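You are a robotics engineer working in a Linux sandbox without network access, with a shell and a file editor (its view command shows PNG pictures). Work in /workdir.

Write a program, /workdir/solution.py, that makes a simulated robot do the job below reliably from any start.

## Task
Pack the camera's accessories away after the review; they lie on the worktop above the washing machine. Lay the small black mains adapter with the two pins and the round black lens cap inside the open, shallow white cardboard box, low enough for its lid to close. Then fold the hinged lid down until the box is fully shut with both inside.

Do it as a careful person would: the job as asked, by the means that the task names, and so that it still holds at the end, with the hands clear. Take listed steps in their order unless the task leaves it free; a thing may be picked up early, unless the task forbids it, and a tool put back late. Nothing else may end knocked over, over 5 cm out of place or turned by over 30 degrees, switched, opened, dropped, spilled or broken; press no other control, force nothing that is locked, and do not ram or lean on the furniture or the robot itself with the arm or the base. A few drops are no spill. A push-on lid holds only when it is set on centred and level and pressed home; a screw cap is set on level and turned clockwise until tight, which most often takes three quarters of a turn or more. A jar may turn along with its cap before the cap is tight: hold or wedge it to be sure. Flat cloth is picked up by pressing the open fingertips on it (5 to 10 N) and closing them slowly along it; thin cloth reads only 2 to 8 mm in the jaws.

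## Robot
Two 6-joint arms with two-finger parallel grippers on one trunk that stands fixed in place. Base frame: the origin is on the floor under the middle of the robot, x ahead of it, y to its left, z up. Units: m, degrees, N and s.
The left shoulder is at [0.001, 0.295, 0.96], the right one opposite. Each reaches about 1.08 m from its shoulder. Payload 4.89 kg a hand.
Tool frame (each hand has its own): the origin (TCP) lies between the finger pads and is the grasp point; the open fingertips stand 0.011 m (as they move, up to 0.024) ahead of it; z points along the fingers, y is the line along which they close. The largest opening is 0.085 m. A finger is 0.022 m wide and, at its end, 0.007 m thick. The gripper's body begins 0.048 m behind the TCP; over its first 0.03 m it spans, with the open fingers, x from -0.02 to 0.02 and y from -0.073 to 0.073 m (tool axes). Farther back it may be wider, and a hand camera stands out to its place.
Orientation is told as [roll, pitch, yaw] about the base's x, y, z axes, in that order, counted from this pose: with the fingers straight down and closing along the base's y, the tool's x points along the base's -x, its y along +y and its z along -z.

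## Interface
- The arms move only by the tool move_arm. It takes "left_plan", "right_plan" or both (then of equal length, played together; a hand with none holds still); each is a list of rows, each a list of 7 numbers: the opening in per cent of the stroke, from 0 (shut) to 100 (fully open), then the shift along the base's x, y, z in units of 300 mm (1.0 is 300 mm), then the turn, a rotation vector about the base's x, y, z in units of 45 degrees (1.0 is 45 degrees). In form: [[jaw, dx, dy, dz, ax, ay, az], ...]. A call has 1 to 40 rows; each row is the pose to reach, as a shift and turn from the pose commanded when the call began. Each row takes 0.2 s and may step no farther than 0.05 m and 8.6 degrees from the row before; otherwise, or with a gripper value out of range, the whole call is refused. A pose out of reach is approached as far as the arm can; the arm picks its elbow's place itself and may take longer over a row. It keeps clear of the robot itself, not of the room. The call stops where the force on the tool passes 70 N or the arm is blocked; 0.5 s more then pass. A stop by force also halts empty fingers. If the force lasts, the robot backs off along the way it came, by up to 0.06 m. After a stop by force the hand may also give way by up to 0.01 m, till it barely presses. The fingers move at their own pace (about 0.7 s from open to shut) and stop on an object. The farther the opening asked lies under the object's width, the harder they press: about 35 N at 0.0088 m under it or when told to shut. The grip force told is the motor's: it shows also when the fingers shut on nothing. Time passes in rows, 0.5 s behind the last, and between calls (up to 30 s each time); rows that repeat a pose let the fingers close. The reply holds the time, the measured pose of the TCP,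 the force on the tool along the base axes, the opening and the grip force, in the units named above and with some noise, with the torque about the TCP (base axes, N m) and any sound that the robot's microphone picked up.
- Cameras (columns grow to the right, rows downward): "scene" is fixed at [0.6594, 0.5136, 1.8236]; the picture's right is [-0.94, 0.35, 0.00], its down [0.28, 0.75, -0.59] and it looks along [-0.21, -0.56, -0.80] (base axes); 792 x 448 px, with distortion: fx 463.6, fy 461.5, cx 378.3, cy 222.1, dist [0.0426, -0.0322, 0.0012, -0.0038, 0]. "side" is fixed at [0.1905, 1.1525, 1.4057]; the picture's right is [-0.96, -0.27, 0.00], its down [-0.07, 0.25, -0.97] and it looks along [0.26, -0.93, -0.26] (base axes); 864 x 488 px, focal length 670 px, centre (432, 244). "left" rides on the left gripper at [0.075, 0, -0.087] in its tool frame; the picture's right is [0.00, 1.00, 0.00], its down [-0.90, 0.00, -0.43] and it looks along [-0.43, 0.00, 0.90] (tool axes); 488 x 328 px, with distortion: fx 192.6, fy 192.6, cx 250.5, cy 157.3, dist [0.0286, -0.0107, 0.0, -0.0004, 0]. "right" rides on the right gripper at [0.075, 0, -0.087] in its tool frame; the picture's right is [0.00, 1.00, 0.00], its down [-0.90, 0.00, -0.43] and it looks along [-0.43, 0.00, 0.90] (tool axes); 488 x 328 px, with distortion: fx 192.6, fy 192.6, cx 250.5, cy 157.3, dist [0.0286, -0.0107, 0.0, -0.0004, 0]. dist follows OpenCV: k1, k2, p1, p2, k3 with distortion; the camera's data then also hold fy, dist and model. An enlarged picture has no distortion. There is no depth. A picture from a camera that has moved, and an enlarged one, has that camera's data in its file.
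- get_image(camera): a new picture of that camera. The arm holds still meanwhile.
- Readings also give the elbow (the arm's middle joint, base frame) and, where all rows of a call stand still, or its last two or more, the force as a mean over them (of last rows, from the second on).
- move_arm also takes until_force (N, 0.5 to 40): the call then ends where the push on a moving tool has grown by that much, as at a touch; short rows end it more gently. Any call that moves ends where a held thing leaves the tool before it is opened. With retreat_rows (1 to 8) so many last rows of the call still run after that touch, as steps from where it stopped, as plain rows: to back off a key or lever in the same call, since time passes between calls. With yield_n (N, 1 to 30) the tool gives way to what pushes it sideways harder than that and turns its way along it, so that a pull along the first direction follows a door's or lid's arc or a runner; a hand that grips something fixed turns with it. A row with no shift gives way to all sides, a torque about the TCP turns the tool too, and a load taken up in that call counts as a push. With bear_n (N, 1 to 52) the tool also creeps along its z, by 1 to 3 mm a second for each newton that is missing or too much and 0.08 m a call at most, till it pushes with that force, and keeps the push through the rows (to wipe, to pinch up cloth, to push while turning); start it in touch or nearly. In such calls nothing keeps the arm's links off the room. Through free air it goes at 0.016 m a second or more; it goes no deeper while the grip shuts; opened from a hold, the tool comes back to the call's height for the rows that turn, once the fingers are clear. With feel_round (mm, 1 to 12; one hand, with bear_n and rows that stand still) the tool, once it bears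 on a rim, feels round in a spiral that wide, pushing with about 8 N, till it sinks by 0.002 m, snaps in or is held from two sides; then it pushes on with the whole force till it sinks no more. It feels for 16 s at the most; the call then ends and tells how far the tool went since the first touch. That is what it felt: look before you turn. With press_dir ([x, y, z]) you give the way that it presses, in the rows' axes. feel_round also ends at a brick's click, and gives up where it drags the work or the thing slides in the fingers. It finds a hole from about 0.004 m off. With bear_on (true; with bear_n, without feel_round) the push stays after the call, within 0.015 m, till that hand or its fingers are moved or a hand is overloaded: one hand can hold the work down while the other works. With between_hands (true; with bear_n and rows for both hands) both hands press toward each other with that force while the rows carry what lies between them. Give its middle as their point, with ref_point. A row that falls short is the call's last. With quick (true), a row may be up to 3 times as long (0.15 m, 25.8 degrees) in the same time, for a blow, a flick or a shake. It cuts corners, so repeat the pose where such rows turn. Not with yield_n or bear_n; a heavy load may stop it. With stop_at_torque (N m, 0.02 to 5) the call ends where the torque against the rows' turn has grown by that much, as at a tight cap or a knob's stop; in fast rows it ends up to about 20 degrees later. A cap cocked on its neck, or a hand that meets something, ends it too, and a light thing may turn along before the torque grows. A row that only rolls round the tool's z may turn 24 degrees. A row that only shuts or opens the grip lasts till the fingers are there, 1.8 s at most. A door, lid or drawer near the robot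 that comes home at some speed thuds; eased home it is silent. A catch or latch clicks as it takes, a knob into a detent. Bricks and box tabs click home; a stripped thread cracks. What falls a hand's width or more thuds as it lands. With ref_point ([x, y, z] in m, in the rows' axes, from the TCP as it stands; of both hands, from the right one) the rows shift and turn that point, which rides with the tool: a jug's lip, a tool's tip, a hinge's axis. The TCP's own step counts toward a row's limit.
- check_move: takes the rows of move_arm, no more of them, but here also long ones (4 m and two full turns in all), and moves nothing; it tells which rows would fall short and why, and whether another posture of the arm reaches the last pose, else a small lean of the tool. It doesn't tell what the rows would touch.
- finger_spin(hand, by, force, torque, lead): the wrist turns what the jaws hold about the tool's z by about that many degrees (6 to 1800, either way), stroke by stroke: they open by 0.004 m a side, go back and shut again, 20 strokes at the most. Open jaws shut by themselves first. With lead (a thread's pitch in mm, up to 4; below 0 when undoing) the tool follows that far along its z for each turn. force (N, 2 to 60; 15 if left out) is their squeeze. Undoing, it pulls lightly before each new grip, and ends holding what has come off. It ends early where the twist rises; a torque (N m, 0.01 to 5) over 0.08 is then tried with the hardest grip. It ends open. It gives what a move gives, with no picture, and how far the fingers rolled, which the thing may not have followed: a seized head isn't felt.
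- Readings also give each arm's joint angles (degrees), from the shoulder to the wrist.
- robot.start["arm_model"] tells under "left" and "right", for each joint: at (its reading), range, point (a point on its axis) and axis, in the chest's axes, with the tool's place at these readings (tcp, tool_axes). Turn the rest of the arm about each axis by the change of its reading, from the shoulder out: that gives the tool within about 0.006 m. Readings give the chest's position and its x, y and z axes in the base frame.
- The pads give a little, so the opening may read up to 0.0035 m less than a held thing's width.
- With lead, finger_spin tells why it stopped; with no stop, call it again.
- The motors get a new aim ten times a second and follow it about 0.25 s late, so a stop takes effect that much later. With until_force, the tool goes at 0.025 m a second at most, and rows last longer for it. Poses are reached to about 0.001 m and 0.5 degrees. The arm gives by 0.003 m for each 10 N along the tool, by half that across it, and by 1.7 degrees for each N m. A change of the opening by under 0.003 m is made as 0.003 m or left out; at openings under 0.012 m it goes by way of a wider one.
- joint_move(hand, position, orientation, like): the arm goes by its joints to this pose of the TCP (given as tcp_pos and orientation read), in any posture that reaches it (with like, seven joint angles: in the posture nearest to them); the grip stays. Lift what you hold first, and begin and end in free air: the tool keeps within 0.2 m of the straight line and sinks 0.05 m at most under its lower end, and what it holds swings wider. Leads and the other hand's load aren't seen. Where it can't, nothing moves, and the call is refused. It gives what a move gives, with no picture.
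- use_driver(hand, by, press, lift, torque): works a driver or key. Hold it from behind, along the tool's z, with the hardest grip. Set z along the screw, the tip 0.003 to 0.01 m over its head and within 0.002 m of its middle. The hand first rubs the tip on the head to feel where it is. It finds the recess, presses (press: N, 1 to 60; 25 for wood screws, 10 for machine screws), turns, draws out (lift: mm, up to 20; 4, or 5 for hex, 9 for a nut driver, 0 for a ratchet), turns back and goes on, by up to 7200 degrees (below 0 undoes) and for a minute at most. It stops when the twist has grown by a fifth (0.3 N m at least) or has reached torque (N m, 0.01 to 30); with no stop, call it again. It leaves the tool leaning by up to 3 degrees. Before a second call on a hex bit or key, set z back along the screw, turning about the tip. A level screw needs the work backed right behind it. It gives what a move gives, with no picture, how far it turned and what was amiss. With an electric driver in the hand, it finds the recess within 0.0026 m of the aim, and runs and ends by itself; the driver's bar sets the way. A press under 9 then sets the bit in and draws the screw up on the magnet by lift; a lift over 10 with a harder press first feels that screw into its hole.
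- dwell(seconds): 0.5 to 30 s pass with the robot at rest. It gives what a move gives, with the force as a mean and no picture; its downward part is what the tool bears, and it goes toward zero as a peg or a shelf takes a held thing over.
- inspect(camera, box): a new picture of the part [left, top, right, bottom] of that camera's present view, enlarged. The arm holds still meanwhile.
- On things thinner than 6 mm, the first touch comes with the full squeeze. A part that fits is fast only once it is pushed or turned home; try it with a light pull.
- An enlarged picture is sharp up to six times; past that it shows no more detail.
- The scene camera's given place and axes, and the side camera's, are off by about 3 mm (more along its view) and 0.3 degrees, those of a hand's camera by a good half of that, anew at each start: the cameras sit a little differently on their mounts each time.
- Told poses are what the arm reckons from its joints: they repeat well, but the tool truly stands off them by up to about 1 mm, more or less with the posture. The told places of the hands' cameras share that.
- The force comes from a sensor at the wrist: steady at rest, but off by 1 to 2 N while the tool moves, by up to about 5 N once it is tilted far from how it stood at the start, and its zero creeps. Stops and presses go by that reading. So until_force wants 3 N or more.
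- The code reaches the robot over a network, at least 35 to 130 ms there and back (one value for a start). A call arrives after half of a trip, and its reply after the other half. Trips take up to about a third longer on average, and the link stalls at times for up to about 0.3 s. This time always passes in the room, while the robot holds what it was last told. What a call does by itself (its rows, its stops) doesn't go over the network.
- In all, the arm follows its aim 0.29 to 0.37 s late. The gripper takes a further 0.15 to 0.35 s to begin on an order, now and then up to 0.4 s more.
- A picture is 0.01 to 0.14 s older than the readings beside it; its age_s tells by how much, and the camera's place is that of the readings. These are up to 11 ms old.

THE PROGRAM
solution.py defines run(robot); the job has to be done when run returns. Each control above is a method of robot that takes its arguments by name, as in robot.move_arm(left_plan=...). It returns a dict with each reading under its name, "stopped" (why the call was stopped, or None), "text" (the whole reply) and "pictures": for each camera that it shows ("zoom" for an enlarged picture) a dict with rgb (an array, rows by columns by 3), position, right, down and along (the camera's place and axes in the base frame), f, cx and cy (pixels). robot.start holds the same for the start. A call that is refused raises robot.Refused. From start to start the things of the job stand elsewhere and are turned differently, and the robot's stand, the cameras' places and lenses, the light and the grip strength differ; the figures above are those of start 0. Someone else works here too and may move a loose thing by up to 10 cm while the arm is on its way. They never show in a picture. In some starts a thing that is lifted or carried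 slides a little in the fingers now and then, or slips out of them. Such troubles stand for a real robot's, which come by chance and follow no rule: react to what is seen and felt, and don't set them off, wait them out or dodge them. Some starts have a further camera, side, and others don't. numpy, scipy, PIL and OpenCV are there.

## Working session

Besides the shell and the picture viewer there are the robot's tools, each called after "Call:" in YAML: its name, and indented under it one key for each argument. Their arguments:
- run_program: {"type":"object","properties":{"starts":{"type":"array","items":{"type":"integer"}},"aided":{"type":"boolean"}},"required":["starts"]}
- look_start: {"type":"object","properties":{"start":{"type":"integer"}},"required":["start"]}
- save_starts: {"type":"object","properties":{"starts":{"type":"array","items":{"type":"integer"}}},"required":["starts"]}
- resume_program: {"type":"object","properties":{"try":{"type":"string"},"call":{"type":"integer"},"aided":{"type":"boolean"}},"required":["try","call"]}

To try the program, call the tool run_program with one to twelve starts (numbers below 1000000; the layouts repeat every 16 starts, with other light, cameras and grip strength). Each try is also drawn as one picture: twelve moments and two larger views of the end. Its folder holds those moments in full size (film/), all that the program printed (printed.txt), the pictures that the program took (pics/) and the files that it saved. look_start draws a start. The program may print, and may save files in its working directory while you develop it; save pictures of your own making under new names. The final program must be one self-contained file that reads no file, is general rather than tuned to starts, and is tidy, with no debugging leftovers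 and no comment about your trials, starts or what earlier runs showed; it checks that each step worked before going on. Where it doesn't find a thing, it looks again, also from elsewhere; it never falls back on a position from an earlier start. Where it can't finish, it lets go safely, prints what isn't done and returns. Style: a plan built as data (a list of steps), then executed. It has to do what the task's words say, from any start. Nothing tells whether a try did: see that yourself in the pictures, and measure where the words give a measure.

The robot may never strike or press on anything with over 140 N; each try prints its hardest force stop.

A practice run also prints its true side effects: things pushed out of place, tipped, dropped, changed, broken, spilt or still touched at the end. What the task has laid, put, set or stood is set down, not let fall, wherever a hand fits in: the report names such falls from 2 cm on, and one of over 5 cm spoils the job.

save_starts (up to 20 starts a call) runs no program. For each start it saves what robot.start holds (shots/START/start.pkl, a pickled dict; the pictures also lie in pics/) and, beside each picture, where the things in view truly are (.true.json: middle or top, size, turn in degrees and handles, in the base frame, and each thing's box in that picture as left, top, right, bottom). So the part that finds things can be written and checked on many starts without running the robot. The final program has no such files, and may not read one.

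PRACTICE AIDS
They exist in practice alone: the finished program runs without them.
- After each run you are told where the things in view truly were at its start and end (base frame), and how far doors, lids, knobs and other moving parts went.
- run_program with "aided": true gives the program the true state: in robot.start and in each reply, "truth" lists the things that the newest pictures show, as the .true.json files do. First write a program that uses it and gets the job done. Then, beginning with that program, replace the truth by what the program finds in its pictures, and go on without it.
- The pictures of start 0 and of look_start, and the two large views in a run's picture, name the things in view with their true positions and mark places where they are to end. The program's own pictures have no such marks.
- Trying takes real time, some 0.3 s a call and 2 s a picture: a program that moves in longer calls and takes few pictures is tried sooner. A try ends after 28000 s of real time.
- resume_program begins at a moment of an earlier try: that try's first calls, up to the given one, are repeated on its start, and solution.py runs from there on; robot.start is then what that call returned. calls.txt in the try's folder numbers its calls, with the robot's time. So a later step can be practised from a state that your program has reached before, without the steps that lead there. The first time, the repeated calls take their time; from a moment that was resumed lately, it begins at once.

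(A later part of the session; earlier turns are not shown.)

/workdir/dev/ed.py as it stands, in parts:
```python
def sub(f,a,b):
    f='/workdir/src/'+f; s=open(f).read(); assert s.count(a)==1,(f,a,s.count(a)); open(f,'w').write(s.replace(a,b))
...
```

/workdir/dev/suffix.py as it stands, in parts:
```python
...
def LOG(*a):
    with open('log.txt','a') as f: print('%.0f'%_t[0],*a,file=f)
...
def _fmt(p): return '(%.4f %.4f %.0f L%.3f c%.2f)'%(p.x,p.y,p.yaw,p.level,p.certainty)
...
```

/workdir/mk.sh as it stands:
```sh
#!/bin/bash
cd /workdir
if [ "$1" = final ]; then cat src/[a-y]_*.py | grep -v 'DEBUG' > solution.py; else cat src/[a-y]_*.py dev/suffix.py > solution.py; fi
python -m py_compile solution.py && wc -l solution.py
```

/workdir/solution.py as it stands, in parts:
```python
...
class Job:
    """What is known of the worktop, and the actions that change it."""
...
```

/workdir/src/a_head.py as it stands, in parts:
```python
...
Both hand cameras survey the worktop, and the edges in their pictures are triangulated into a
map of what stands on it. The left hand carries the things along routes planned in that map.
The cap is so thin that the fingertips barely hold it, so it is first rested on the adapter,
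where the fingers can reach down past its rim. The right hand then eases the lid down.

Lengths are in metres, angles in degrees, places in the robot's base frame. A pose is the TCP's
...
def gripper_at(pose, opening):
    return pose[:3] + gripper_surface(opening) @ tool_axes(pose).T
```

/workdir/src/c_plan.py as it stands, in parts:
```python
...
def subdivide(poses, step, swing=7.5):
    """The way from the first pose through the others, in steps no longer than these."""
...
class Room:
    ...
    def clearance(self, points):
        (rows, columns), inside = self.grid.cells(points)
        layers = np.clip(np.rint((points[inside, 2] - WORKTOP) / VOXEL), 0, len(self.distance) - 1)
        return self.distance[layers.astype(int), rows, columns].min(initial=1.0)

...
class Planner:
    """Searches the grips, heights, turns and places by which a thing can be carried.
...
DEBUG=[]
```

```bash
cd /workdir; cat src/c_plan.py src/d_hand.py
```

```text
# ---------------------------------------------------------------- planning

VOXEL = 0.004
STRIDE = 2  # voxels between the places of a route
CELL = STRIDE * VOXEL
LEVELS = (0.014, 0.038, 0.075, 0.17)  # heights at which a thing's underside travels
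LEVEL_RISKS = (0.1, 0.6, 4.0, 5.0)
LEANS = (0, -10, 10, -25, 25, -40, 40)
YAW_RANGE = (-150, 120)
YAW_STEP = 15
TURN_LENGTH = 0.04  # the travel that counts the same as one step of yaw
LONGEST_STEP = 0.048
JAW_PLAY = 0.012
TIP_GAP = 0.0015
OVERHANG = 0.015  # how far the fingertips may reach below a thing that rests on another
LEAST_CLEARANCE = 0.003
FULL_STRETCH = 0.805


def crowding(clearance):
    return np.exp((0.02 - clearance) / 0.004)


def arm_stretch(tcp, along, side):
    """The span that upper arm and forearm must make, and the level way out from the shoulder."""
    sign = 1 if side == "left" else -1
    x, y, z = np.moveaxis(tcp - WRIST_BEHIND_TCP * along - [0.06, 0.42 * sign, 0.96], -1, 0)
    ahead = np.sqrt(np.maximum(x ** 2 + y ** 2 - 0.134 ** 2, 0))  # the wrist sits beside the arm's plane
    bearing = np.arctan2(y, x) + sign * np.arctan2(0.134, ahead)
    outward = np.stack([np.cos(bearing), np.sin(bearing), 0 * bearing], -1)
    lean = np.arctan2(outward @ along, -along[2])
    return np.hypot(ahead - 0.1 * np.cos(lean), z - 0.1 * np.sin(lean)), outward


def within_reach(pose, side):
    """The pose, drawn toward the shoulder as far as the arm needs."""
    while True:
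        stretch, outward = arm_stretch(pose[:3], tool_axes(pose)[:, 2], side)
        if stretch < FULL_STRETCH:
            return pose
        pose = pose - np.r_[0.002 * outward, 0, 0, 0]


def subdivide(poses, step, swing=7.5):
    """The way from the first pose through the others, in steps no longer than these."""
    way = []
    for here, there in zip(poses, poses[1:]):
        gap = there - here
        count = int(np.ceil(max(np.linalg.norm(gap[:3]) / step, np.linalg.norm(gap[3:]) / swing, 1) - 1e-6))
        way.extend(np.linspace(here, there, count + 1)[1:])
    return way


class Room:
    """The distance to what stands on the worktop. All below a seen point counts as solid."""

    def __init__(self, points):
        self.grid = Grid(*(np.array(WORK_AREA) + [-0.24, 0.24]), VOXEL)
        cells, inside = self.grid.cells(points)
        heights = np.full(self.grid.shape, -1.0)
        np.maximum.at(heights, cells, points[inside, 2] - WORKTOP)
        free = VOXEL * (np.arange(96) - 0.5) > heights[..., None]
        self.distance = np.moveaxis(VOXEL * ndimage.distance_transform_edt(free), 2, 0).astype(np.float32)

    def clearance(self, points):
        (rows, columns), inside = self.grid.cells(points)
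        layers = np.clip(np.rint((points[inside, 2] - WORKTOP) / VOXEL), 0, len(self.distance) - 1)
        return self.distance[layers.astype(int), rows, columns].min(initial=1.0)

    def free_way(self, start, goal, side):
        """The poses by which an empty hand gets to a goal: straight, or up and round by the front."""
        options = [[start, goal]]
        for rise in (0.0, 0.06):
            top = max(start[2], goal[2]) + rise
            first, last = (raised(pose, top - pose[2]) for pose in (start, goal))
            for back in (0.0, 0.08, 0.16):
                front = [np.r_[min(start[0], goal[0]) - back, pose[1:]] for pose in (first, last)]
                options += [[start, first, last, goal], [start, first, *front, last, goal]]
        ways = [[within_reach(pose, side) for pose in subdivide(option, 0.9 * LONGEST_STEP)] for option in options]
        clearances = [np.array([self.clearance(gripper_at(pose, STROKE)) for pose in way]) for way in ways]
        best = np.argmin([(1 + crowding(clear - 0.015)).sum() for clear in clearances])
        if clearances[best].min() < min(LEAST_CLEARANCE, self.clearance(gripper_at(start, STROKE))):
            raise Trouble(f"the {side} hand has no clear way")
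        return ways[best]


@dataclass(frozen=True)
class Grip:
    """How a thing sits in the left hand. The twist is the thing's yaw less the tool's."""
    thing: Thing
    width: float
    twist: float
    lean: float
    overhang: float

    def pose(self, foot, yaw):
        """The pose that holds the thing level with its foot at this point."""
        along = tool_axes([0, 0, 0, 0, -self.lean, yaw])[:, 2]
        tip = TIP_GAP + FINGER_HALF_WIDTH * abs(np.sin(np.radians(self.lean))) - self.overhang
        middle = max(self.thing.height / 2, tip)
        ahead = (middle - tip) / -along[2] - tip_length(self.width)
        return np.r_[foot + UP * middle + along * ahead, 0, -self.lean, yaw]


@dataclass(frozen=True)
class Route:
    """One carry: the grip, the thing's places before and after, and the poses in between."""
    grip: Grip
    start: Place
    way: list
    end: Place

    @property
    def first_pose(self):
        return self.grip.pose(self.start.foot, self.way[0][5])

    @property
    def last_pose(self):
        lift = self.grip.overhang if self.end.level < OVERHANG else 0.0
        return self.grip.pose(self.end.foot + UP * lift, self.way[-1][5])

    def back_from(self, pose):
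        passed = np.linalg.norm((np.array(self.way) - pose)[:, :3], axis=1).argmin()
        return Route(self.grip, self.start, self.way[passed::-1], self.start)


class Lattice:
    """Prices per metre over heights, turns, rows and columns.

    A stop on it is a height in metres and the indices of a turn, a row and a column.
    """

    def __init__(self, levels, price):
        self.levels, self.price = levels, price

    def cheapest_path(self, entry, leave):
        """The cost and the stops of the best path, given what entering and leaving at each node costs."""
        node, source = np.arange(self.price.size).reshape(self.price.shape), self.price.size
        neighbours = ((node[1:], node[:-1], np.diff(self.levels).reshape(-1, 1, 1, 1)),
                      (node[:, 1:], node[:, :-1], TURN_LENGTH),
                      (node[..., 1:, :], node[..., :-1, :], CELL), (node[..., 1:], node[..., :-1], CELL),
                      (node[..., 1:, 1:], node[..., :-1, :-1], np.sqrt(2) * CELL),
                      (node[..., 1:, :-1], node[..., :-1, 1:], np.sqrt(2) * CELL))
        links = [(length * (self.price.flat[one] + self.price.flat[other]) / 2, one, other)
                 for one, other, length in neighbours] + [(entry, np.full_like(node, source), node)]
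        costs, *ends = (np.concatenate([link[part][np.isfinite(link[0])] for link in links]) for part in range(3))
        totals, parents = dijkstra(sparse.csr_matrix((costs, ends), shape=(source + 1,) * 2), directed=False,
                                   indices=source, return_predecessors=True)
        totals = totals[:-1] + leave.ravel()
        path = [totals.argmin()]
        while 0 <= parents[path[0]] < source:
            path.insert(0, parents[path[0]])
        heights, *others = np.unravel_index(path, node.shape)
        return totals.min(), np.column_stack([self.levels[heights], *others])

    def leg_cost(self, here, there):
        """The cost of the straight way between two stops, priced by the worst nodes round it."""
        level, spin, row, column = np.linspace(here, there, 80).T
        height = np.interp(level, self.levels, np.arange(len(self.levels))).round(6)
        prices = [self.price[tuple(np.array([one(height), other(spin), np.rint(row), np.rint(column)], int))]
                  for one, other in product((np.floor, np.ceil), repeat=2)]
        rise, turning, *shift = np.abs(there - here) * [1, TURN_LENGTH, CELL, CELL]
        return max(np.linalg.norm([rise, *shift]), turning) * np.max(prices, axis=0).mean()

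    def straighten(self, stops):
        """The stops that remain when straight legs replace whatever costs no less."""
        spent = np.cumsum([0, *map(self.leg_cost, stops, stops[1:])])
        kept = [0]
        while (here := kept[-1]) < len(stops) - 1:
            kept.append(next(n for n in range(len(stops) - 1, here, -1)
                             if self.leg_cost(stops[here], stops[n]) <= 1.02 * (spent[n] - spent[here])))
        return stops[kept]


Option = namedtuple("Option", "grip yaws tolls")


class Planner:
    """Searches the grips, heights, turns and places by which a thing can be carried.

    Height costs more the nearer it is to the worktop's front, since a thing may slip.
    """

    def __init__(self, room, place, low, high, front):
        self.room, self.place = room, place
        middle = np.rint((place.foot[:2] - room.grid.corner) / VOXEL).astype(int)
        self.origin, beyond = (np.maximum(span / CELL, 0).astype(int)
                               for span in (place.foot[:2] - low, high - place.foot[:2]))
        self.first, self.last = middle - STRIDE * self.origin, middle + STRIDE * beyond
        self.feet = self.window(room.grid.points())
        self.exposure = 1 + np.exp(np.minimum((front + 0.07 - self.feet[..., 0]) / 0.015, 5))

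    def window(self, layer, shift=(0, 0)):
        return layer[tuple(slice(lo, hi + 1, STRIDE) for lo, hi in zip(self.first + shift, self.last + shift))]

    def clearances(self, offsets):
        """The clearance of a body, given about a foot on the worktop, at each place."""
        voxels = np.rint(offsets[np.argsort(offsets[:, 2])] / VOXEL).astype(int)
        underside = voxels[np.unique(voxels[:, 0] * 1000 + voxels[:, 1], return_index=True)[1]]
        least = np.ones(self.feet.shape[:2], np.float32)
        for voxel in underside[underside[:, 2] < len(self.room.distance)]:
            np.minimum(least, self.window(self.room.distance[max(voxel[2], 0)], voxel[:2]), out=least)
        return least

    def strain(self, grip, level, yaw, carrying):
        """A price at each place for how crowded the hand and how stretched the arm would be."""
        pose = grip.pose(UP * level, yaw)
        body = gripper_at(pose, grip.width + (0 if carrying else JAW_PLAY))
        if carrying:
            body = np.vstack([body, grip.thing.surface @ turn("z", yaw + grip.twist).T + UP * level])
        is_low = body[:, 2] < level + 0.015
        low, high = self.clearances(body[is_low]), self.clearances(body[~is_low])
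        tcp = self.feet + pose[:3] + UP * (0 if carrying else LEVELS[2] - level)
        stretch, _ = arm_stretch(tcp, tool_axes(pose)[:, 2], "left")
        price = crowding(low) + crowding(high) + 12 * np.exp((stretch - FULL_STRETCH) / 0.008)
        return np.where((np.minimum(low, high) > LEAST_CLEARANCE) & (stretch < FULL_STRETCH), price, np.inf)

    def access(self, thing, level, overhang, yaw):
        """The strain at each place of taking a thing there, with the hand about upright and at this yaw."""
        yaws = [(yaw + twist + 180) % 360 - 180 for twist in (0, 180)]
        return np.min([self.strain(Grip(thing, thing.width, 0, lean, overhang), level, tool_yaw, False)
                       for tool_yaw in yaws if YAW_RANGE[0] <= tool_yaw <= YAW_RANGE[1] for lean in LEANS[:3]], 0)

    def grips(self, thing):
        """Each grip with the tool's yaws and the toll for picking the thing up at them, the best first."""
        yaws = np.arange(-180, 180, YAW_STEP) + (0 if thing.is_round else self.place.yaw % YAW_STEP)
        yaws = yaws[(yaws >= YAW_RANGE[0]) & (yaws <= YAW_RANGE[1])]
        options = []
        for twist, lean in product((0,) if thing.is_round else (0, 180), LEANS[:5] if thing.is_round else LEANS):
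            grip = Grip(thing, thing.width, twist, lean, OVERHANG if self.place.level > OVERHANG else 0.0)
            tolls = np.full(len(yaws), np.inf)
            for t, yaw in enumerate(yaws):
                if thing.is_round or abs((yaw + twist - self.place.yaw + 180) % 360 - 180) < 1:
                    price = self.strain(grip, self.place.level, yaw, False)[tuple(self.origin)]
                    tolls[t] = 0.15 * price + 0.5 * (lean / 25) ** 2
            options.append(Option(grip, yaws, tolls))
        return sorted(options, key=lambda option: option.tolls.min())

    def drag(self, thing):
        """The best straight slide, under shut fingertips, to where a thing can be gripped."""
        cells = np.moveaxis(np.indices(self.exposure.shape), 0, -1)
        lines = tuple(np.moveaxis(np.rint(np.linspace(self.origin, cells, 20)).astype(int), -1, 0))
        rubbing = 10 + crowding(self.clearances(thing.surface @ turn("z", self.place.yaw).T))
        end_cost = 0.3 * self.access(thing, 0.0, 0.0, self.place.yaw) + self.exposure
        least, best = np.inf, None
        for lean, yaw in product(LEANS, range(*YAW_RANGE, 2 * YAW_STEP)):
            touch = Grip(thing, 0.0, 0, lean, -thing.height)
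            price = (rubbing + self.strain(touch, 0.0, yaw, False))[lines].mean(0)
            cost = end_cost + price * (self.place.distance(self.feet) + CELL) + 0.5 * (lean / 25) ** 2
            if cost.min() < least:
                least, foot = cost.min(), self.feet.reshape(-1, 3)[cost.argmin()]
                best = Route(touch, self.place, [touch.pose(self.place.foot, yaw), touch.pose(foot, yaw)],
                             Place(*foot[:2], self.place.yaw))
        if best is None:
            raise Doubt(f"the hand cannot get at the {thing.name}")
        return best

    def route(self, options, end_level, end_cost, daring=1.0):
        """The cheapest carry. end_cost tells, for a yaw of the thing, what ending at each place costs."""
        end_cost, least, best = cache(end_cost), np.inf, None
        for option in options:
            if option.tolls.min() < least:
                cost, route = self.route_with(*option, end_level, end_cost, daring)
                if cost < least:
                    least, best = cost, route
        if best is None:
            raise Doubt(f"there is no clear way to grip and carry the {options[0].grip.thing.name}")
        return best

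    def route_with(self, grip, yaws, tolls, end_level, end_cost, daring):
        usable = np.array(LEVELS) - grip.overhang > max(self.place.level, end_level) + 0.012
        levels, risks = (np.array(values)[usable].reshape(-1, 1, 1, 1) for values in (LEVELS, LEVEL_RISKS))
        strains = np.array([[self.strain(grip, level, yaw, True) for yaw in yaws] for level in levels.flat])
        price = 1 + strains + risks * self.exposure / daring
        lattice = Lattice(levels.ravel(), price)

        entry = np.full(price.shape, np.inf)
        entry[(..., *self.origin)] = tolls + ((levels - self.place.level) * price)[(..., *self.origin)]
        leave = (levels - end_level) * price + [
            0.15 * self.strain(grip, end_level, yaw, False) + end_cost((yaw + grip.twist) % 360) for yaw in yaws]
        cost, stops = lattice.cheapest_path(entry, leave)
        if not np.isfinite(cost):
            return cost, None

        stops = lattice.straighten(stops)
        feet = np.c_[self.place.foot[:2] + CELL * (stops[:, 2:] - self.origin), WORKTOP + stops[:, 0]]
        poses = [grip.pose(foot, yaws[int(spin)]) for foot, spin in zip(feet, stops[:, 1])]
        way = poses[:1]
        for n in range(1, len(poses)):
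            pace = LONGEST_STEP if stops[n - 1:n + 1, 0].max() > LEVELS[1] else 0.028
            way += subdivide(poses[n - 1:n + 1], pace) + [poses[n]]
        DEBUG.append((grip, cost, np.array([self.room.clearance(gripper_at(p, grip.width)) for p in subdivide(poses[:1] + poses, 0.01)]), tolls[int(stops[0, 1])]))
        return cost, Route(grip, self.place, way, Place(*feet[-1, :2], poses[-1][5] + grip.twist, end_level))
DEBUG=[]

# ---------------------------------------------------------------- the hands

class Hand:
    """One arm with its gripper and camera. Both hands share the newest readings."""

    def __init__(self, robot, side, readings):
        self.robot, self.side, self.readings = robot, side, readings
        self.aimed_opening = STROKE
        self.lens = readings["pictures"][side]
        axes = tool_axes(self.pose)
        self.camera_offset = (self.lens["position"] - self.pose[:3]) @ axes
        self.camera_axes = np.array([self.lens[name] for name in ("right", "down", "along")]) @ axes

    @property
    def pose(self):
        return np.r_[self.readings[self.side + "_tcp_pos"], self.readings[self.side + "_orientation"]]

    @property
    def opening(self):
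        return self.readings[self.side + "_opening"]

    def holds(self, grip):
        return (self.aimed_opening == 0 and grip.thing.width - 0.005 < self.opening < grip.width + 0.005
                and "left the tool" not in (self.readings["stopped"] or ""))

    def play(self, start, poses, **options):
        """One call with a row for each pose; returns why it was stopped, if it was."""
        jaw = min(100 * self.aimed_opening / STROKE, 100)
        turns = Rotation.from_matrix([tool_axes(pose) @ tool_axes(start).T for pose in poses]).as_rotvec(degrees=True)
        rows = np.c_[np.full(len(poses), jaw), (np.array(poses) - start)[:, :3] / 0.3, turns / 45]
        self.readings.update(self.robot.move_arm(**{self.side + "_plan": rows.tolist()}, **options))
        return self.readings["stopped"]

    def follow(self, poses, step=LONGEST_STEP, **options):
        way = [self.pose] + subdivide([self.pose, *poses], step)
        rows = 40 if np.linalg.norm(np.ptp(way, axis=0)[3:]) < 160 else 20  # a rotation vector tells under half a turn
        for first in range(0, len(way) - 1, rows):
            stopped = self.play(way[first], way[first + 1:first + rows + 1], **options)
            if stopped:
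                return stopped
        return None

    def move(self, poses, step=LONGEST_STEP, **options):
        """Pass through poses where nothing should be in the way."""
        stopped = self.follow(poses, step, **options)
        if stopped:
            raise Trouble(f"the {self.side} hand was {stopped}")
        if np.linalg.norm((self.pose - poses[-1])[:3]) > 0.01:
            raise Trouble(f"the {self.side} hand could not reach its aim")

    def lower(self, poses, above=0.012, below=0.006):
        """Go down toward the last pose until something is touched; returns by how much too early."""
        *way, last = poses
        if not self.follow([*way, raised(last, above)], 0.02, until_force=6):
            self.follow([raised(last, -below)], 0.0012, until_force=4)
        return self.pose[2] - last[2]

    def set_opening(self, opening):
        self.aimed_opening = opening
        self.play(self.pose, [self.pose] * 2)

    def viewpoint(self, camera, lean):
        """The pose that puts the camera at this point, looking ahead and down."""
        pose = np.r_[camera, 0, -lean, 0]
        return pose - np.r_[tool_axes(pose) @ self.camera_offset, 0, 0, 0]

    def frame(self, points):
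        """The part of the camera's view that shows these points."""
        seen = ((points - self.pose[:3]) @ tool_axes(self.pose) - self.camera_offset) @ self.camera_axes.T
        pixels = self.lens["f"] * seen[:, :2] / np.maximum(seen[:, 2:], 0.05) + [self.lens["cx"], self.lens["cy"]]
        return np.r_[pixels.min(0), pixels.max(0)] / np.tile(self.lens["rgb"].shape[1::-1], 2)

    def view(self, part):
        """An enlarged picture of a part of the view, given in fractions of its width and height."""
        box = np.clip(part, 0, 1) * np.tile(np.subtract(self.lens["rgb"].shape[1::-1], 1), 2)
        reply = self.robot.inspect(camera=self.side, box=[int(value) for value in box])
        return View(reply["pictures"]["zoom"], gripper_at(self.pose, round(min(self.opening, STROKE), 3)))
```

```bash
cd /workdir; cat src/e_job.py
```

```text
# ---------------------------------------------------------------- the job

BOX = "box"
SURVEY_LANES = {"right": (-0.04, -0.19, -0.34), "left": (0.42, 0.27, 0.12)}
SURVEY_STATIONS = ((0.38, 1.32, 5), (0.48, 1.30, 0), (0.58, 1.30, 0),
                   (0.58, 1.38, 25), (0.52, 1.27, 35), (0.44, 1.40, 25))  # the camera's x and z, and the lean
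SURVEY_PART = (0.195, 0.015, 0.83, 0.65)
PARKING = {"left": (0.40, 0.42, 1.32), "right": (0.40, -0.42, 1.32)}
CLOSE_STANDPOINTS = ((-0.13, -0.07), (-0.02, 0.0), (-0.13, 0.07))  # the camera, from the place looked at
CRAMPED = 4.0  # the toll of a grip from which on a thing is first dragged clear
APART = 0.068  # from this distance on, the cap cannot be leaning on the adapter
FIT_PERCH = 3.0  # the highest cost at which the adapter's place will do for resting the cap on it
SEARCH_RADII = (0.02, 0.11)  # how far from its last place a thing is looked for, first and then


class Job:
    """What is known of the worktop, and the actions that change it."""

    def __init__(self, robot):
        readings = dict(robot.start)
        self.left, self.right = Hand(robot, "left", readings), Hand(robot, "right", readings)
        self.fixtures = np.zeros((0, 3))
        self.room = self.box = self.lid_angle = None
        self.lane_shifts = cycle((0.0, 0.05, -0.05))  # each survey looks from other places than the last
        self.places = {}
        self.stage = Place(0.0, 0.0, 0.0)  # where the adapter was set to bear the cap
        self.fresh = set()  # what has been seen since a hand last touched anything
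        self.is_shut = False

    # -- moving about

    def travel(self, hand, goal):
        hand.move(self.room.free_way(hand.pose, goal, hand.side) if self.room else [goal])

    def park(self, hand):
        goal = hand.viewpoint(PARKING[hand.side], 5)
        if np.linalg.norm((hand.pose - goal)[:3]) > 0.01:
            hand.aimed_opening = STROKE
            self.travel(hand, goal)

    def make_room_for(self, hand):
        self.park(self.right if hand is self.left else self.left)

    def obstacles(self, things=()):
        return np.vstack([self.fixtures, self.box.to_base(box_surface(self.lid_angle)),
                          *(self.places[thing].to_base(thing.surface) for thing in things)])

    # -- looking

    def survey(self):
        """Map the worktop with both hand cameras and find the box, the cap and the adapter."""
        views, shift = [], next(self.lane_shifts)
        for hand in (self.right, self.left):
            self.make_room_for(hand)
            hand.aimed_opening = STROKE
            for lane, y in enumerate(SURVEY_LANES[hand.side]):
                for x, z, lean in SURVEY_STATIONS[::-1 if lane % 2 else 1]:
                    self.travel(hand, within_reach(hand.viewpoint((x, y + shift, z), lean), hand.side))
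                    views.append(hand.view(SURVEY_PART))

        grid = Grid(*WORK_AREA, 0.002)
        box = search(views, rim_pattern(), grid, np.arange(-44, 45, 2), True)
        if box.certainty < 0.5:
            raise Trouble("the box is not to be seen")
        self.box, self.lid_angle = box, measure_lid(views, box)
        cloud = edge_cloud(views)
        on_box = cKDTree(box.to_base(box_surface(self.lid_angle))).query(cloud)[0] < 0.012
        self.fixtures = cloud[~on_box & ~within_box(box, cloud, 0.008)]
        self.fresh.clear()
        self.places[CAP] = cap = self.best_place(CAP, views, grid)
        is_hidden = cap.level > OVERHANG
        self.places[ADAPTER] = Place(cap.x, cap.y, 0.0) if is_hidden else self.best_place(ADAPTER, views, grid)
        apart = np.min([place.distance(self.fixtures) for place in self.places.values()], 0) > 0.05
        self.fixtures = self.fixtures[apart | (self.fixtures[:, 2] > WORKTOP + 0.045)]
        self.room = Room(self.obstacles())

    def best_place(self, thing, views, grid, allowed=True):
        """Where the views show a thing best: loose on the worktop or in the box."""
        feet = grid.points()
        tall = self.fixtures[self.fixtures[:, 2] > WORKTOP + 0.05, :2]
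        allowed = allowed & (cKDTree(tall).query(feet[..., :2], distance_upper_bound=0.02)[0] > thing.width / 2)
        if thing is ADAPTER:
            allowed = allowed & (self.places[CAP].distance(feet) > 0.03)
        choices = ((thing.boxed, within_box(self.box, feet, -thing.width / 2)),
                   (thing.loose, ~within_box(self.box, feet, 0.01)))
        return surest(search(views, pattern, grid, pattern.yaws, allowed & part)
                      for patterns, part in choices for pattern in patterns)

    def best_place_near(self, thing, views, radius):
        last = self.places[thing]
        grid = Grid.around(last, radius + 0.06, 0.0015)
        return self.best_place(thing, views, grid, last.distance(grid.points()) < radius)

    def close_views(self, hand, place, height, region):
        """Pictures of a region from three standpoints about this high above a place."""
        self.make_room_for(hand)
        hand.aimed_opening = STROKE
        views = []
        for standpoint in CLOSE_STANDPOINTS:
            cameras = [place.foot + [*standpoint, height] + [-back, 0, rise]
                       for back, rise in product((0.0, 0.04, 0.08, 0.16), (0.0, 0.05))]
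            poses = [within_reach(hand.viewpoint(camera, 0), hand.side) for camera in cameras]
            self.travel(hand, max(poses, key=lambda pose: min(self.room.clearance(gripper_at(pose, STROKE)), 0.035)))
            views.append(hand.view(hand.frame(region)))
        return views

    def look_at_box(self):
        """Find the box anew, and whatever has been laid into it."""
        region = self.box.to_base(block((-0.13, 0.13), (-0.14, 0.14), (0.0, 0.22), 1.0))
        views = self.close_views(self.right, self.box, 0.4, region)
        grid = Grid.around(self.box, 0.28, 0.002)
        box = search(views, rim_pattern(), grid, self.box.yaw + np.arange(-30, 31, 2),
                     self.box.distance(grid.points()) < SEARCH_RADII[-1])
        if box.certainty < 1:
            raise Doubt("the box is not where it was")
        packed = [thing for thing in (CAP, ADAPTER) if self.is_packed(thing)]
        self.box, self.lid_angle = box, measure_lid(views, box)
        self.room = Room(self.obstacles())
        self.fresh.add(BOX)
        for thing in packed:
            self.accept(thing, (self.best_place_near(thing, views, radius) for radius in SEARCH_RADII))

    def look_at(self, thing):
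        """Find a thing at close range: first where it should be, then round about."""
        if thing is BOX or self.is_packed(thing):
            self.look_at_box()
            return
        last = self.places[thing]

        def sightings():
            for radius in SEARCH_RADII:
                span = (-radius - 0.06, radius + 0.06)
                views = self.close_views(self.left, last, 0.34, last.foot + block(span, span, (0.0, 0.0), 1.0))
                yield self.best_place_near(thing, views, radius)

        self.accept(thing, sightings())

    def accept(self, thing, sightings):
        place, last = surest(sightings), self.places[thing]
        if thing is ADAPTER and not self.is_apart() and (place.certainty < 1 or last.distance(place.foot) < 0.01):
            place = last  # the cap may be hiding part of it
        elif place.certainty < 1:
            raise Doubt(f"the {thing.name} is not where it was expected")
        self.places[thing] = place
        self.fresh.add(thing)

    # -- what holds

    def is_surveyed(self):
        return len(self.places) == 2

    def is_packed(self, thing):
        return thing in self.places and bool(within_box(self.box, self.places[thing].foot))

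    def is_perched(self):
        return self.is_packed(CAP) or CAP in self.places and self.places[CAP].level > OVERHANG

    def is_apart(self):
        return self.is_perched() or self.is_surveyed() and self.places[CAP].distance(self.places[ADAPTER].foot) > APART

    def is_staged(self):
        return self.is_perched() or self.is_surveyed() and self.stage.distance(self.places[ADAPTER].foot) < 0.02

    # -- carrying

    def planner(self, thing):
        """A planner over the part of the worktop between the box, the cap and the adapter."""
        corners = self.box.to_base(block(*zip(-BOX_HALF, BOX_HALF), (0.0, 0.0), 1.0))
        feet = np.vstack([corners, *(place.foot for place in self.places.values())])[:, :2]
        front = corners[:, 0].min()
        room = Room(self.obstacles([other for other in self.places if other is not thing]))
        return Planner(room, self.places[thing], (front + 0.02, feet[:, 1].min()), feet.max(0) + [0.09, 0.02], front)

    def is_cramped(self, thing):
        return self.places[thing].level < OVERHANG and self.planner(thing).grips(thing)[0].tolls.min() > CRAMPED

    def drag(self, thing):
        """Slide a thing out of a nook by pressing the shut fingertips on its top."""
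        hand, route = self.left, self.planner(thing).drag(thing)
        first, last = (raised(pose, -TIP_GAP) for pose in route.way)
        self.make_room_for(hand)
        self.fresh.clear()
        hand.aimed_opening = 0.0
        self.travel(hand, raised(first, LEVELS[-1] - thing.height))
        try:
            early = hand.lower([raised(first, 0.04), first])
            if abs(early) > 0.005:
                raise Trouble(f"the fingers did not come down on the {thing.name}")
            hand.follow([raised(last, early)], 0.004, bear_n=4, press_dir=[0, 0, -1])
            self.places[thing] = route.end
        finally:
            self.lift_clear()
        self.look_at(thing)

    def perch_cost(self, planner, yaw):
        """How ill each place suits the adapter, turned by this yaw, as a rest for the cap."""
        hand = planner.access(CAP, ADAPTER.height, ADAPTER.height, yaw)
        rest = crowding(planner.clearances(CAP.surface * [1.4, 1.4, 1]))
        return 0.4 * (hand + rest) + planner.exposure - 1 + (self.places[CAP].distance(planner.feet) / 0.11) ** 3

    def set_cap_apart(self):
        planner = self.planner(CAP)
        end_cost = np.where(self.places[ADAPTER].distance(planner.feet) > APART + 0.02,
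                            0.4 * crowding(planner.clearances(CAP.surface)) + planner.exposure, np.inf)
        self.carry(planner.route(planner.grips(CAP), 0.0, lambda yaw: end_cost, 0.2))

    def stage_adapter(self):
        if self.is_cramped(ADAPTER):
            self.drag(ADAPTER)
            return
        planner = self.planner(ADAPTER)
        if self.perch_cost(planner, self.places[ADAPTER].yaw)[tuple(planner.origin)] > FIT_PERCH:
            self.carry(planner.route(planner.grips(ADAPTER), 0.0, partial(self.perch_cost, planner)))
        self.stage = self.places[ADAPTER]

    def perch_cap(self):
        if self.is_cramped(CAP):
            self.drag(CAP)
            return
        planner = self.planner(CAP)
        rest = replace(self.places[ADAPTER], level=ADAPTER.height)
        distance = rest.distance(planner.feet)
        end_cost = np.where(distance == distance.min(), 0, np.inf)
        self.carry(replace(planner.route(planner.grips(CAP), rest.level, lambda yaw: end_cost, 0.2), end=rest))

    def pack(self, thing):
        if self.is_cramped(thing):
            self.drag(thing)
            return
        planner = self.planner(thing)
        own = self.box.to_own(planner.feet)[..., :2]

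        def end_cost(yaw):
            outline = (thing.surface @ turn("z", yaw - self.box.yaw).T)[:, :2]
            margin = np.minimum(BOX_HALF - own - outline.max(0), BOX_HALF + own + outline.min(0)).min(-1) - BOX_WALL
            beside = planner.clearances(thing.surface @ turn("z", yaw).T + UP * BOX_FLOOR)
            cost = 0.3 * crowding(beside) + (np.linalg.norm(own - thing.slot, axis=-1) / 0.03) ** 2
            return np.where((margin > 0.008) & (beside > LEAST_CLEARANCE), cost, np.inf)

        self.carry(planner.route(planner.grips(thing), BOX_FLOOR, end_cost))

    def carry(self, route):
        """Pick a thing up, carry it along a route, set it down and see where it lies."""
        thing = route.grip.thing
        self.make_room_for(self.left)
        self.fresh.clear()
        is_down = False
        try:
            self.pick_up(route)
            is_down = self.deliver(route)
            if not is_down:
                is_down = self.deliver(route.back_from(self.left.pose))
                raise Trouble(f"the {thing.name} met something on its way")
        finally:
            self.let_go(route.grip, is_down)
        self.look_at(thing)
        if route.end.distance(self.places[thing].foot) > 0.02:
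            raise Trouble(f"the {thing.name} is not where it was set down")

    def pick_up(self, route):
        """Feel for the ground beside the thing, so that the fingertips take it at the right height."""
        hand, grip, pose, level = self.left, route.grip, route.first_pose, route.start.level
        hand.aimed_opening = opening = grip.width + JAW_PLAY
        self.travel(hand, raised(pose, LEVELS[-1] - level))
        growth = (tip_length(grip.width) - tip_length(opening)) * -tool_axes(pose)[2, 2]
        spare = TIP_GAP + growth + (level - grip.overhang if grip.overhang else 0.0)
        early = hand.lower([raised(pose, LEVELS[2] - level), raised(pose, -spare)], 0.008)
        if early > 0.005:
            raise Trouble(f"the fingers met something on their way to the {grip.thing.name}")
        hand.move([raised(pose, early if early > -0.005 else 0.0)])
        hand.set_opening(0.0)
        if not hand.holds(grip):
            raise Trouble(f"the fingers did not close on the {grip.thing.name}")
        if hand.follow(route.way[:1]) or not hand.holds(grip):
            raise Trouble(f"the {grip.thing.name} did not come up with the fingers")

    def deliver(self, route):
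        """Bring the held thing to rest at the route's end; returns whether nothing was in the way."""
        hand, thing = self.left, route.grip.thing
        arrived = not hand.follow(route.way)
        if arrived:
            arrived = hand.lower([route.last_pose], 0.014, route.end.level + 0.006) < 0.022
        if not hand.holds(route.grip):
            self.places[thing] = replace(route.start, x=hand.pose[0], y=hand.pose[1], level=0.0)
            raise Trouble(f"the {thing.name} slipped out of the fingers")
        self.places[thing] = route.end
        return arrived

    def let_go(self, grip, is_down):
        """Open the fingers, though only once what they hold has ground under it, and lift them clear."""
        hand = self.left
        if hand.holds(grip) and not is_down:
            hand.lower([raised(hand.pose, WORKTOP + 0.02 - hand.pose[2])])
        if hand.aimed_opening == 0:
            hand.set_opening(min(max(hand.opening, grip.width) + JAW_PLAY, STROKE))
        self.lift_clear()

    def lift_clear(self):
        hand = self.left
        height = max(WORKTOP + LEVELS[2] + 0.02 - hand.pose[2], 0.0)
        hand.follow([raised(hand.pose, height), within_reach(raised(hand.pose, height + 0.08), "left")], 0.025)

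    # -- the lid

    def lid_pose(self, angle, lean, depth, offset, opening):
        """The right hand astride the lid's edge, which lies this deep between the fingers."""
        pose = np.r_[0, 0, 0, -lean, 0, 90 + self.box.yaw]
        _, across, along = tool_axes(pose).T
        pose[:3] = self.box.to_base(lid_edge(angle)) + along * (depth - tip_length(opening)) - across * offset
        return pose

    def fold_lid(self):
        """Lead the lid down between loosely parted fingers, so that it neither falls nor drags the box."""
        hand, gap = self.right, 0.03
        self.make_room_for(hand)
        self.fresh.clear()
        hand.aimed_opening = 0.045
        above, astride = (self.lid_pose(self.lid_angle, 15, depth, -0.004, 0.045) for depth in (-0.035, 0.02))
        self.travel(hand, above)
        if hand.follow([astride], until_force=5):
            hand.move([above])
            raise Trouble("the fingers met the lid's edge")
        hand.aimed_opening = gap
        arc = [self.lid_pose(angle, np.interp(angle, [8, 75], [55, 15]), np.interp(angle, [6, 30], [0.011, 0.018]),
                             np.interp(angle, [30, 75], [gap / 2, 0]), gap)
               for angle in np.linspace(self.lid_angle - 4, 6, 22)]
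        drawing_out = [self.lid_pose(angle, 55, depth, gap / 2, gap)
                       for angle, depth in ((4, 0.008), (2.5, 0.005), (1, 0.002), (0, -0.002), (0, -0.008))]
        self.lid_angle = 0.0
        try:
            hand.move(arc)
            hand.move(drawing_out, 0.001)
        finally:
            clear = hand.pose - np.r_[tool_axes(hand.pose) @ [0.0, 0.012, 0.032], 0, 0, 0]
            hand.move([clear, raised(clear, 0.06)])

    def press_lid(self):
        """Touch the lid near its free edge: it is shut if it is felt at the height of the rim."""
        hand = self.right
        top = self.box.to_base([0.02 - BOX_HALF[0], 0.0, SHUT_HEIGHT + tip_length(hand.aimed_opening)])
        touch = np.r_[top, 0, 0, 90 + self.box.yaw]
        hand.move([raised(touch, 0.07)])
        early = hand.lower([touch], 0.012, 0.008)
        hand.move([raised(touch, 0.07)])
        if early < -0.005:
            self.look_at_box()
            raise Trouble("the lid has not come down")
        if early > 0.004:
            raise Trouble("the lid does not lie flat on the box")
        self.is_shut = True


# ---------------------------------------------------------------- the plan

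@dataclass(frozen=True)
class Step:
    aim: str
    is_done: Callable
    act: Callable
    needs: tuple = ()  # what must have been seen since a hand last touched anything
    tries: int = 8


PLAN = [
    Step("find the box, the adapter and the cap", Job.is_surveyed, Job.survey, tries=5),
    Step("lay the cap flat, apart from the adapter", Job.is_apart, Job.set_cap_apart, (CAP, ADAPTER)),
    Step("set the adapter in a clear place near the cap", Job.is_staged, Job.stage_adapter, (CAP, ADAPTER)),
    Step("rest the cap on the adapter for a deep grip", Job.is_perched, Job.perch_cap, (CAP, ADAPTER)),
    *(Step(f"lay the {thing.name} in the box", partial(Job.is_packed, thing=thing), partial(Job.pack, thing=thing),
           (BOX, thing)) for thing in (CAP, ADAPTER)),
    Step("fold the lid down", lambda job: job.lid_angle == 0, Job.fold_lid, (BOX,), tries=4),
    Step("make sure that the box is shut", lambda job: job.is_shut, Job.press_lid, tries=3),
]


def open_steps(job):
    return [step for step in PLAN if not step.is_done(job)]


def run(robot):
    """Always work on the first step that does not hold, so that a mishap leads back to the step it undid."""
    job, tries = Job(robot), Counter()
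    while (step := next(iter(open_steps(job)), None)) and tries[step] < step.tries:
        unseen = [thing for thing in step.needs if thing not in job.fresh]
        try:
            if unseen:
                job.look_at(unseen[0])
                continue
            step.act(job)
        except (Trouble, robot.Refused) as trouble:
            print(f"Trying to {step.aim}: {trouble}.")
            if isinstance(trouble, Doubt) or step.needs and tries[step] % 3 == 2:
                job.places.clear()
        tries[step] += 1
    for hand in (job.left, job.right):
        try:
            job.park(hand)
        except (Trouble, robot.Refused) as trouble:
            print(f"Withdrawing: {trouble}.")
    print("Not done: " + "; ".join(step.aim for step in open_steps(job)) + "." if step else "Done.")
```

```bash
cd /workdir; cat dev/suffix.py; cat dev/ed.py; ./mk.sh final; awk 'length>120{print FILENAME": "FNR": "length}' solution.py; python -m pyflakes solution.py 2>&1 | head; python -m pycodestyle --max-line-length=120 solution.py 2>&1 | head; grep -n -B3 '^# -----' solution.py | cat -A | cut -c1-90
```

```text
# ======== dev logging
import pickle,time
_T={}; _V=[]; _EV=[]; _t=[0.0]
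def LOG(*a):
    with open('log.txt','a') as f: print('%.0f'%_t[0],*a,file=f)
class Proxy:
    def __init__(s,r): s._r=r; s.start=r.start; s.Refused=r.Refused; s._note(r.start); s._resume()
    def _resume(s):
        if 'left' not in s.start.get('pictures',{}):
            st=dict(s._r.dwell(seconds=0.5)); st['pictures']={h:s._r.get_image(camera=h)['pictures'][h] for h in ('left','right')}; s.start=st
            s._r.move_arm(left_plan=[[100,-.02*k,0,.08*k,0,0,0] for k in range(1,7)]); s.start.update({k:v for k,v in s._r.dwell(seconds=0.5).items() if k!='pictures'}); s.start['pictures']['left']=s._r.get_image(camera='left')['pictures']['left']
    def _note(s,r):
        _t[0]=r.get('t',_t[0])
        for t in r.get('truth',[]): _T[t['name']]=t
    def inspect(s,**k):
        r=s._r.inspect(**k); s._note(r); s.last=r['pictures']['zoom']; return r
    def move_arm(s,**k):
        r=s._r.move_arm(**k); s._note(r); h='left' if 'left_plan' in k else 'right'
        LOG(' ',h[0],len(k[h+'_plan']),r[h+'_tcp_pos'],r[h+'_orientation'],'F',r[h+'_contact_force'],'w',r[h+'_opening'],(r['stopped'] or '')[:80],*[l for l in r['text'].split('\n') if 'heard' in l])
        return r
_view=Hand.view
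def view(self,part):
    v=_view(self,part); v.number=len(_V); _V.append((self.robot.last,(self.pose[:3],tool_axes(self.pose),self.opening))); return v
Hand.view=view
def _fmt(p): return '(%.4f %.4f %.0f L%.3f c%.2f)'%(p.x,p.y,p.yaw,p.level,p.certainty)
_bp=Job.best_place
def best_place(self,thing,views,grid,allowed=True):
    p=_bp(self,thing,views,grid,allowed); t=_T.get(thing.name); e=''
    if t:
        c=np.array(t['centre'])-(0 if thing.is_round else turn('z',t['yaw'])[:,0]*.009)
        e='err %+.1f %+.1f yaw %+.0f L%.3f tilt %d'%((p.x-c[0])*1e3,(p.y-c[1])*1e3,0 if thing.is_round else (p.yaw-t['yaw']+180)%360-180,t['foot_top_z'][0]-.9,t['tilt'])
    LOG('SEE',thing.name,len(views),_fmt(p),e); _EV.append((thing.name,[v.number for v in views],dict(_T))); return p
Job.best_place=best_place
_ml=measure_lid
def measure_lid(views,box):
    a=_ml(views,box); t=_T.get('camera box'); LOG('BOX',_fmt(box),a,*(t and (t['centre'],t['yaw'],_T['camera box lid']['now']) or ())); _EV.append(('box',[v.number for v in views],dict(_T))); return a
_carry=Job.carry
def carry(self,r):
    d=[x for x in DEBUG if x[0]==r.grip][-1]; DEBUG.clear()
    LOG('CARRY',r.grip.thing.name,'lean',r.grip.lean,'yaw %.0f>%.0f cost %.1f toll %.1f clear %.0f top %.3f'%(r.way[0][5],r.way[-1][5],d[1],d[3],d[2].min()*1e3,max(p[2] for p in r.way)),_fmt(r.end))
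    np.save('fixtures.npy',self.fixtures); _carry(self,r)
Job.carry=carry
_drag=Planner.drag
def drag(self,thing):
    r=_drag(self,thing); LOG('DRAG',thing.name,'lean',r.grip.lean,'yaw',r.way[0][5],_fmt(r.start),_fmt(r.end)); return r
Planner.drag=drag
_lower=Hand.lower
def lower(self,*a):
    e=_lower(self,*a); LOG('EARLY %.1f'%(e*1e3)); return e
Hand.lower=lower
_run=run
def run(robot):
    try: _run(Proxy(robot))
    finally: pickle.dump((_V,_EV),open('looks.pkl','wb'))
def sub(f,a,b):
    f='/workdir/src/'+f; s=open(f).read(); assert s.count(a)==1,(f,a,s.count(a)); open(f,'w').write(s.replace(a,b))
def between(f,a,b,new):
    f='/workdir/src/'+f; s=open(f).read(); i=s.index(a); j=s.index(b,i) if b else len(s); open(f,'w').write(s[:i]+new+s[j:])
1157 solution.py
python3.13: No module named pyflakes
python3.13: No module named pycodestyle
47-    """The map of the worktop may be wrong, so a new survey is due."""$
48-$
49-$
50:# ---------------------------------------------------------------- shapes$
--$
226-    return pose[:3] + gripper_surface(opening) @ tool_axes(pose).T$
227-$
228-$
229:# ---------------------------------------------------------------- seeing$
--$
383-    return cloud[cKDTree(cloud).query(cloud, k=8)[0][:, -1] < 0.015]$
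384-$
385-$
386:# ---------------------------------------------------------------- planning$
--$
676-            way += subdivide(poses[n - 1:n + 1], pace) + [poses[n]]$
677-        return cost, Route(grip, self.place, way, Place(*feet[-1, :2], poses[-1][5] + 
678-$
679:# ---------------------------------------------------------------- the hands$
--$
755-        return View(reply["pictures"]["zoom"], gripper_at(self.pose, round(min(self.op
756-$
757-$
758:# ---------------------------------------------------------------- the job$
--$
1107-        self.is_shut = True$
1108-$
1109-$
1110:# ---------------------------------------------------------------- the plan$
```

```bash
cd /workdir; cp -r src dev/src_v027; cat > /tmp/e.py <<'EOF'
from ed import *
s=open('/workdir/src/c_plan.py').read()
s=''.join(l for l in s.splitlines(True) if 'DEBUG' not in l)+'\n'
open('/workdir/src/c_plan.py','w').write(s)
sub('a_head.py','''map of what stands on it. The left hand carries the things along routes planned in that map.
The cap is so thin that the fingertips barely hold it, so it is first rested on the adapter,
where the fingers can reach down past its rim. The right hand then eases the lid down.
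''','''map of what stands on it. The left hand carries the things along routes planned in that map,
and drags one clear if it lies in a nook. The cap is so thin that the fingertips barely hold it,
so it is first rested on the adapter, where the fingers can reach down past its rim. The right
hand then eases the lid down and feels whether it is shut.
''')
f='/workdir/dev/suffix.py'; s=open(f).read()
s=s.replace("""    d=[x for x in DEBUG if x[0]==r.grip][-1]; DEBUG.clear()
    LOG('CARRY',r.grip.thing.name,'lean',r.grip.lean,'yaw %.0f>%.0f cost %.1f toll %.1f clear %.0f top %.3f'%(r.way[0][5],r.way[-1][5],d[1],d[3],d[2].min()*1e3,max(p[2] for p in r.way)),_fmt(r.end))
""","""    d=[x for x in DEBUG if x[0]==r.grip][-1]; DEBUG.clear()
    LOG('CARRY',r.grip.thing.name,'lean',r.grip.lean,'yaw %.0f>%.0f cost %.1f toll %.1f clear %.0f top %.3f'%(r.way[0][5],r.way[-1][5],d[1],d[3],d[2].min()*1e3,max(p[2] for p in r.way)),_fmt(r.end))
""")
s=s.replace("_carry=Job.carry\n","""DEBUG=[]
_rw=Planner.route_with
def route_with(self,grip,yaws,tolls,*a):
    cost,r=_rw(self,grip,yaws,tolls,*a)
    if r: DEBUG.append((grip,cost,np.array([self.room.clearance(gripper_at(p,grip.width)) for p in subdivide(r.way[:1]+r.way,0.01)]),tolls[np.abs(yaws-r.way[0][5]).argmin()]))
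    return cost,r
Planner.route_with=route_with
_carry=Job.carry
""")
open(f,'w').write(s)
EOF
PYTHONPATH=dev python /tmp/e.py; ./mk.sh final; grep -n -B3 '^# -----' solution.py | cut -c1-60 | sed -n 14,22p
cat > /tmp/unused.py <<'EOF'
import ast,re,collections
src=open('/workdir/solution.py').read(); t=ast.parse(src)
names=set()
for n in ast.walk(t):
    if isinstance(n,(ast.FunctionDef,ast.ClassDef)): names.add(n.name)
    elif isinstance(n,ast.Name) and isinstance(n.ctx,ast.Store): names.add(n.id)
    elif isinstance(n,ast.alias): names.add(n.asname or n.name)
    elif isinstance(n,ast.Attribute) and isinstance(n.ctx,ast.Store): names.add(n.attr)
    elif isinstance(n,ast.arg): names.add(n.arg)
for n in sorted(names):
    if len(re.findall(r'\b'+n+r'\b',src))<2: print('once:',n)
EOF
python /tmp/unused.py; grep -n 'open(\|truth\|pickle\|DEBUG' solution.py
```

```text
1159 solution.py
387:# ------------------------------------------------------
--
678-        return cost, Route(grip, self.place, way, Place(
679-
680-
681:# ------------------------------------------------------
--
757-        return View(reply["pictures"]["zoom"], gripper_a
758-
```

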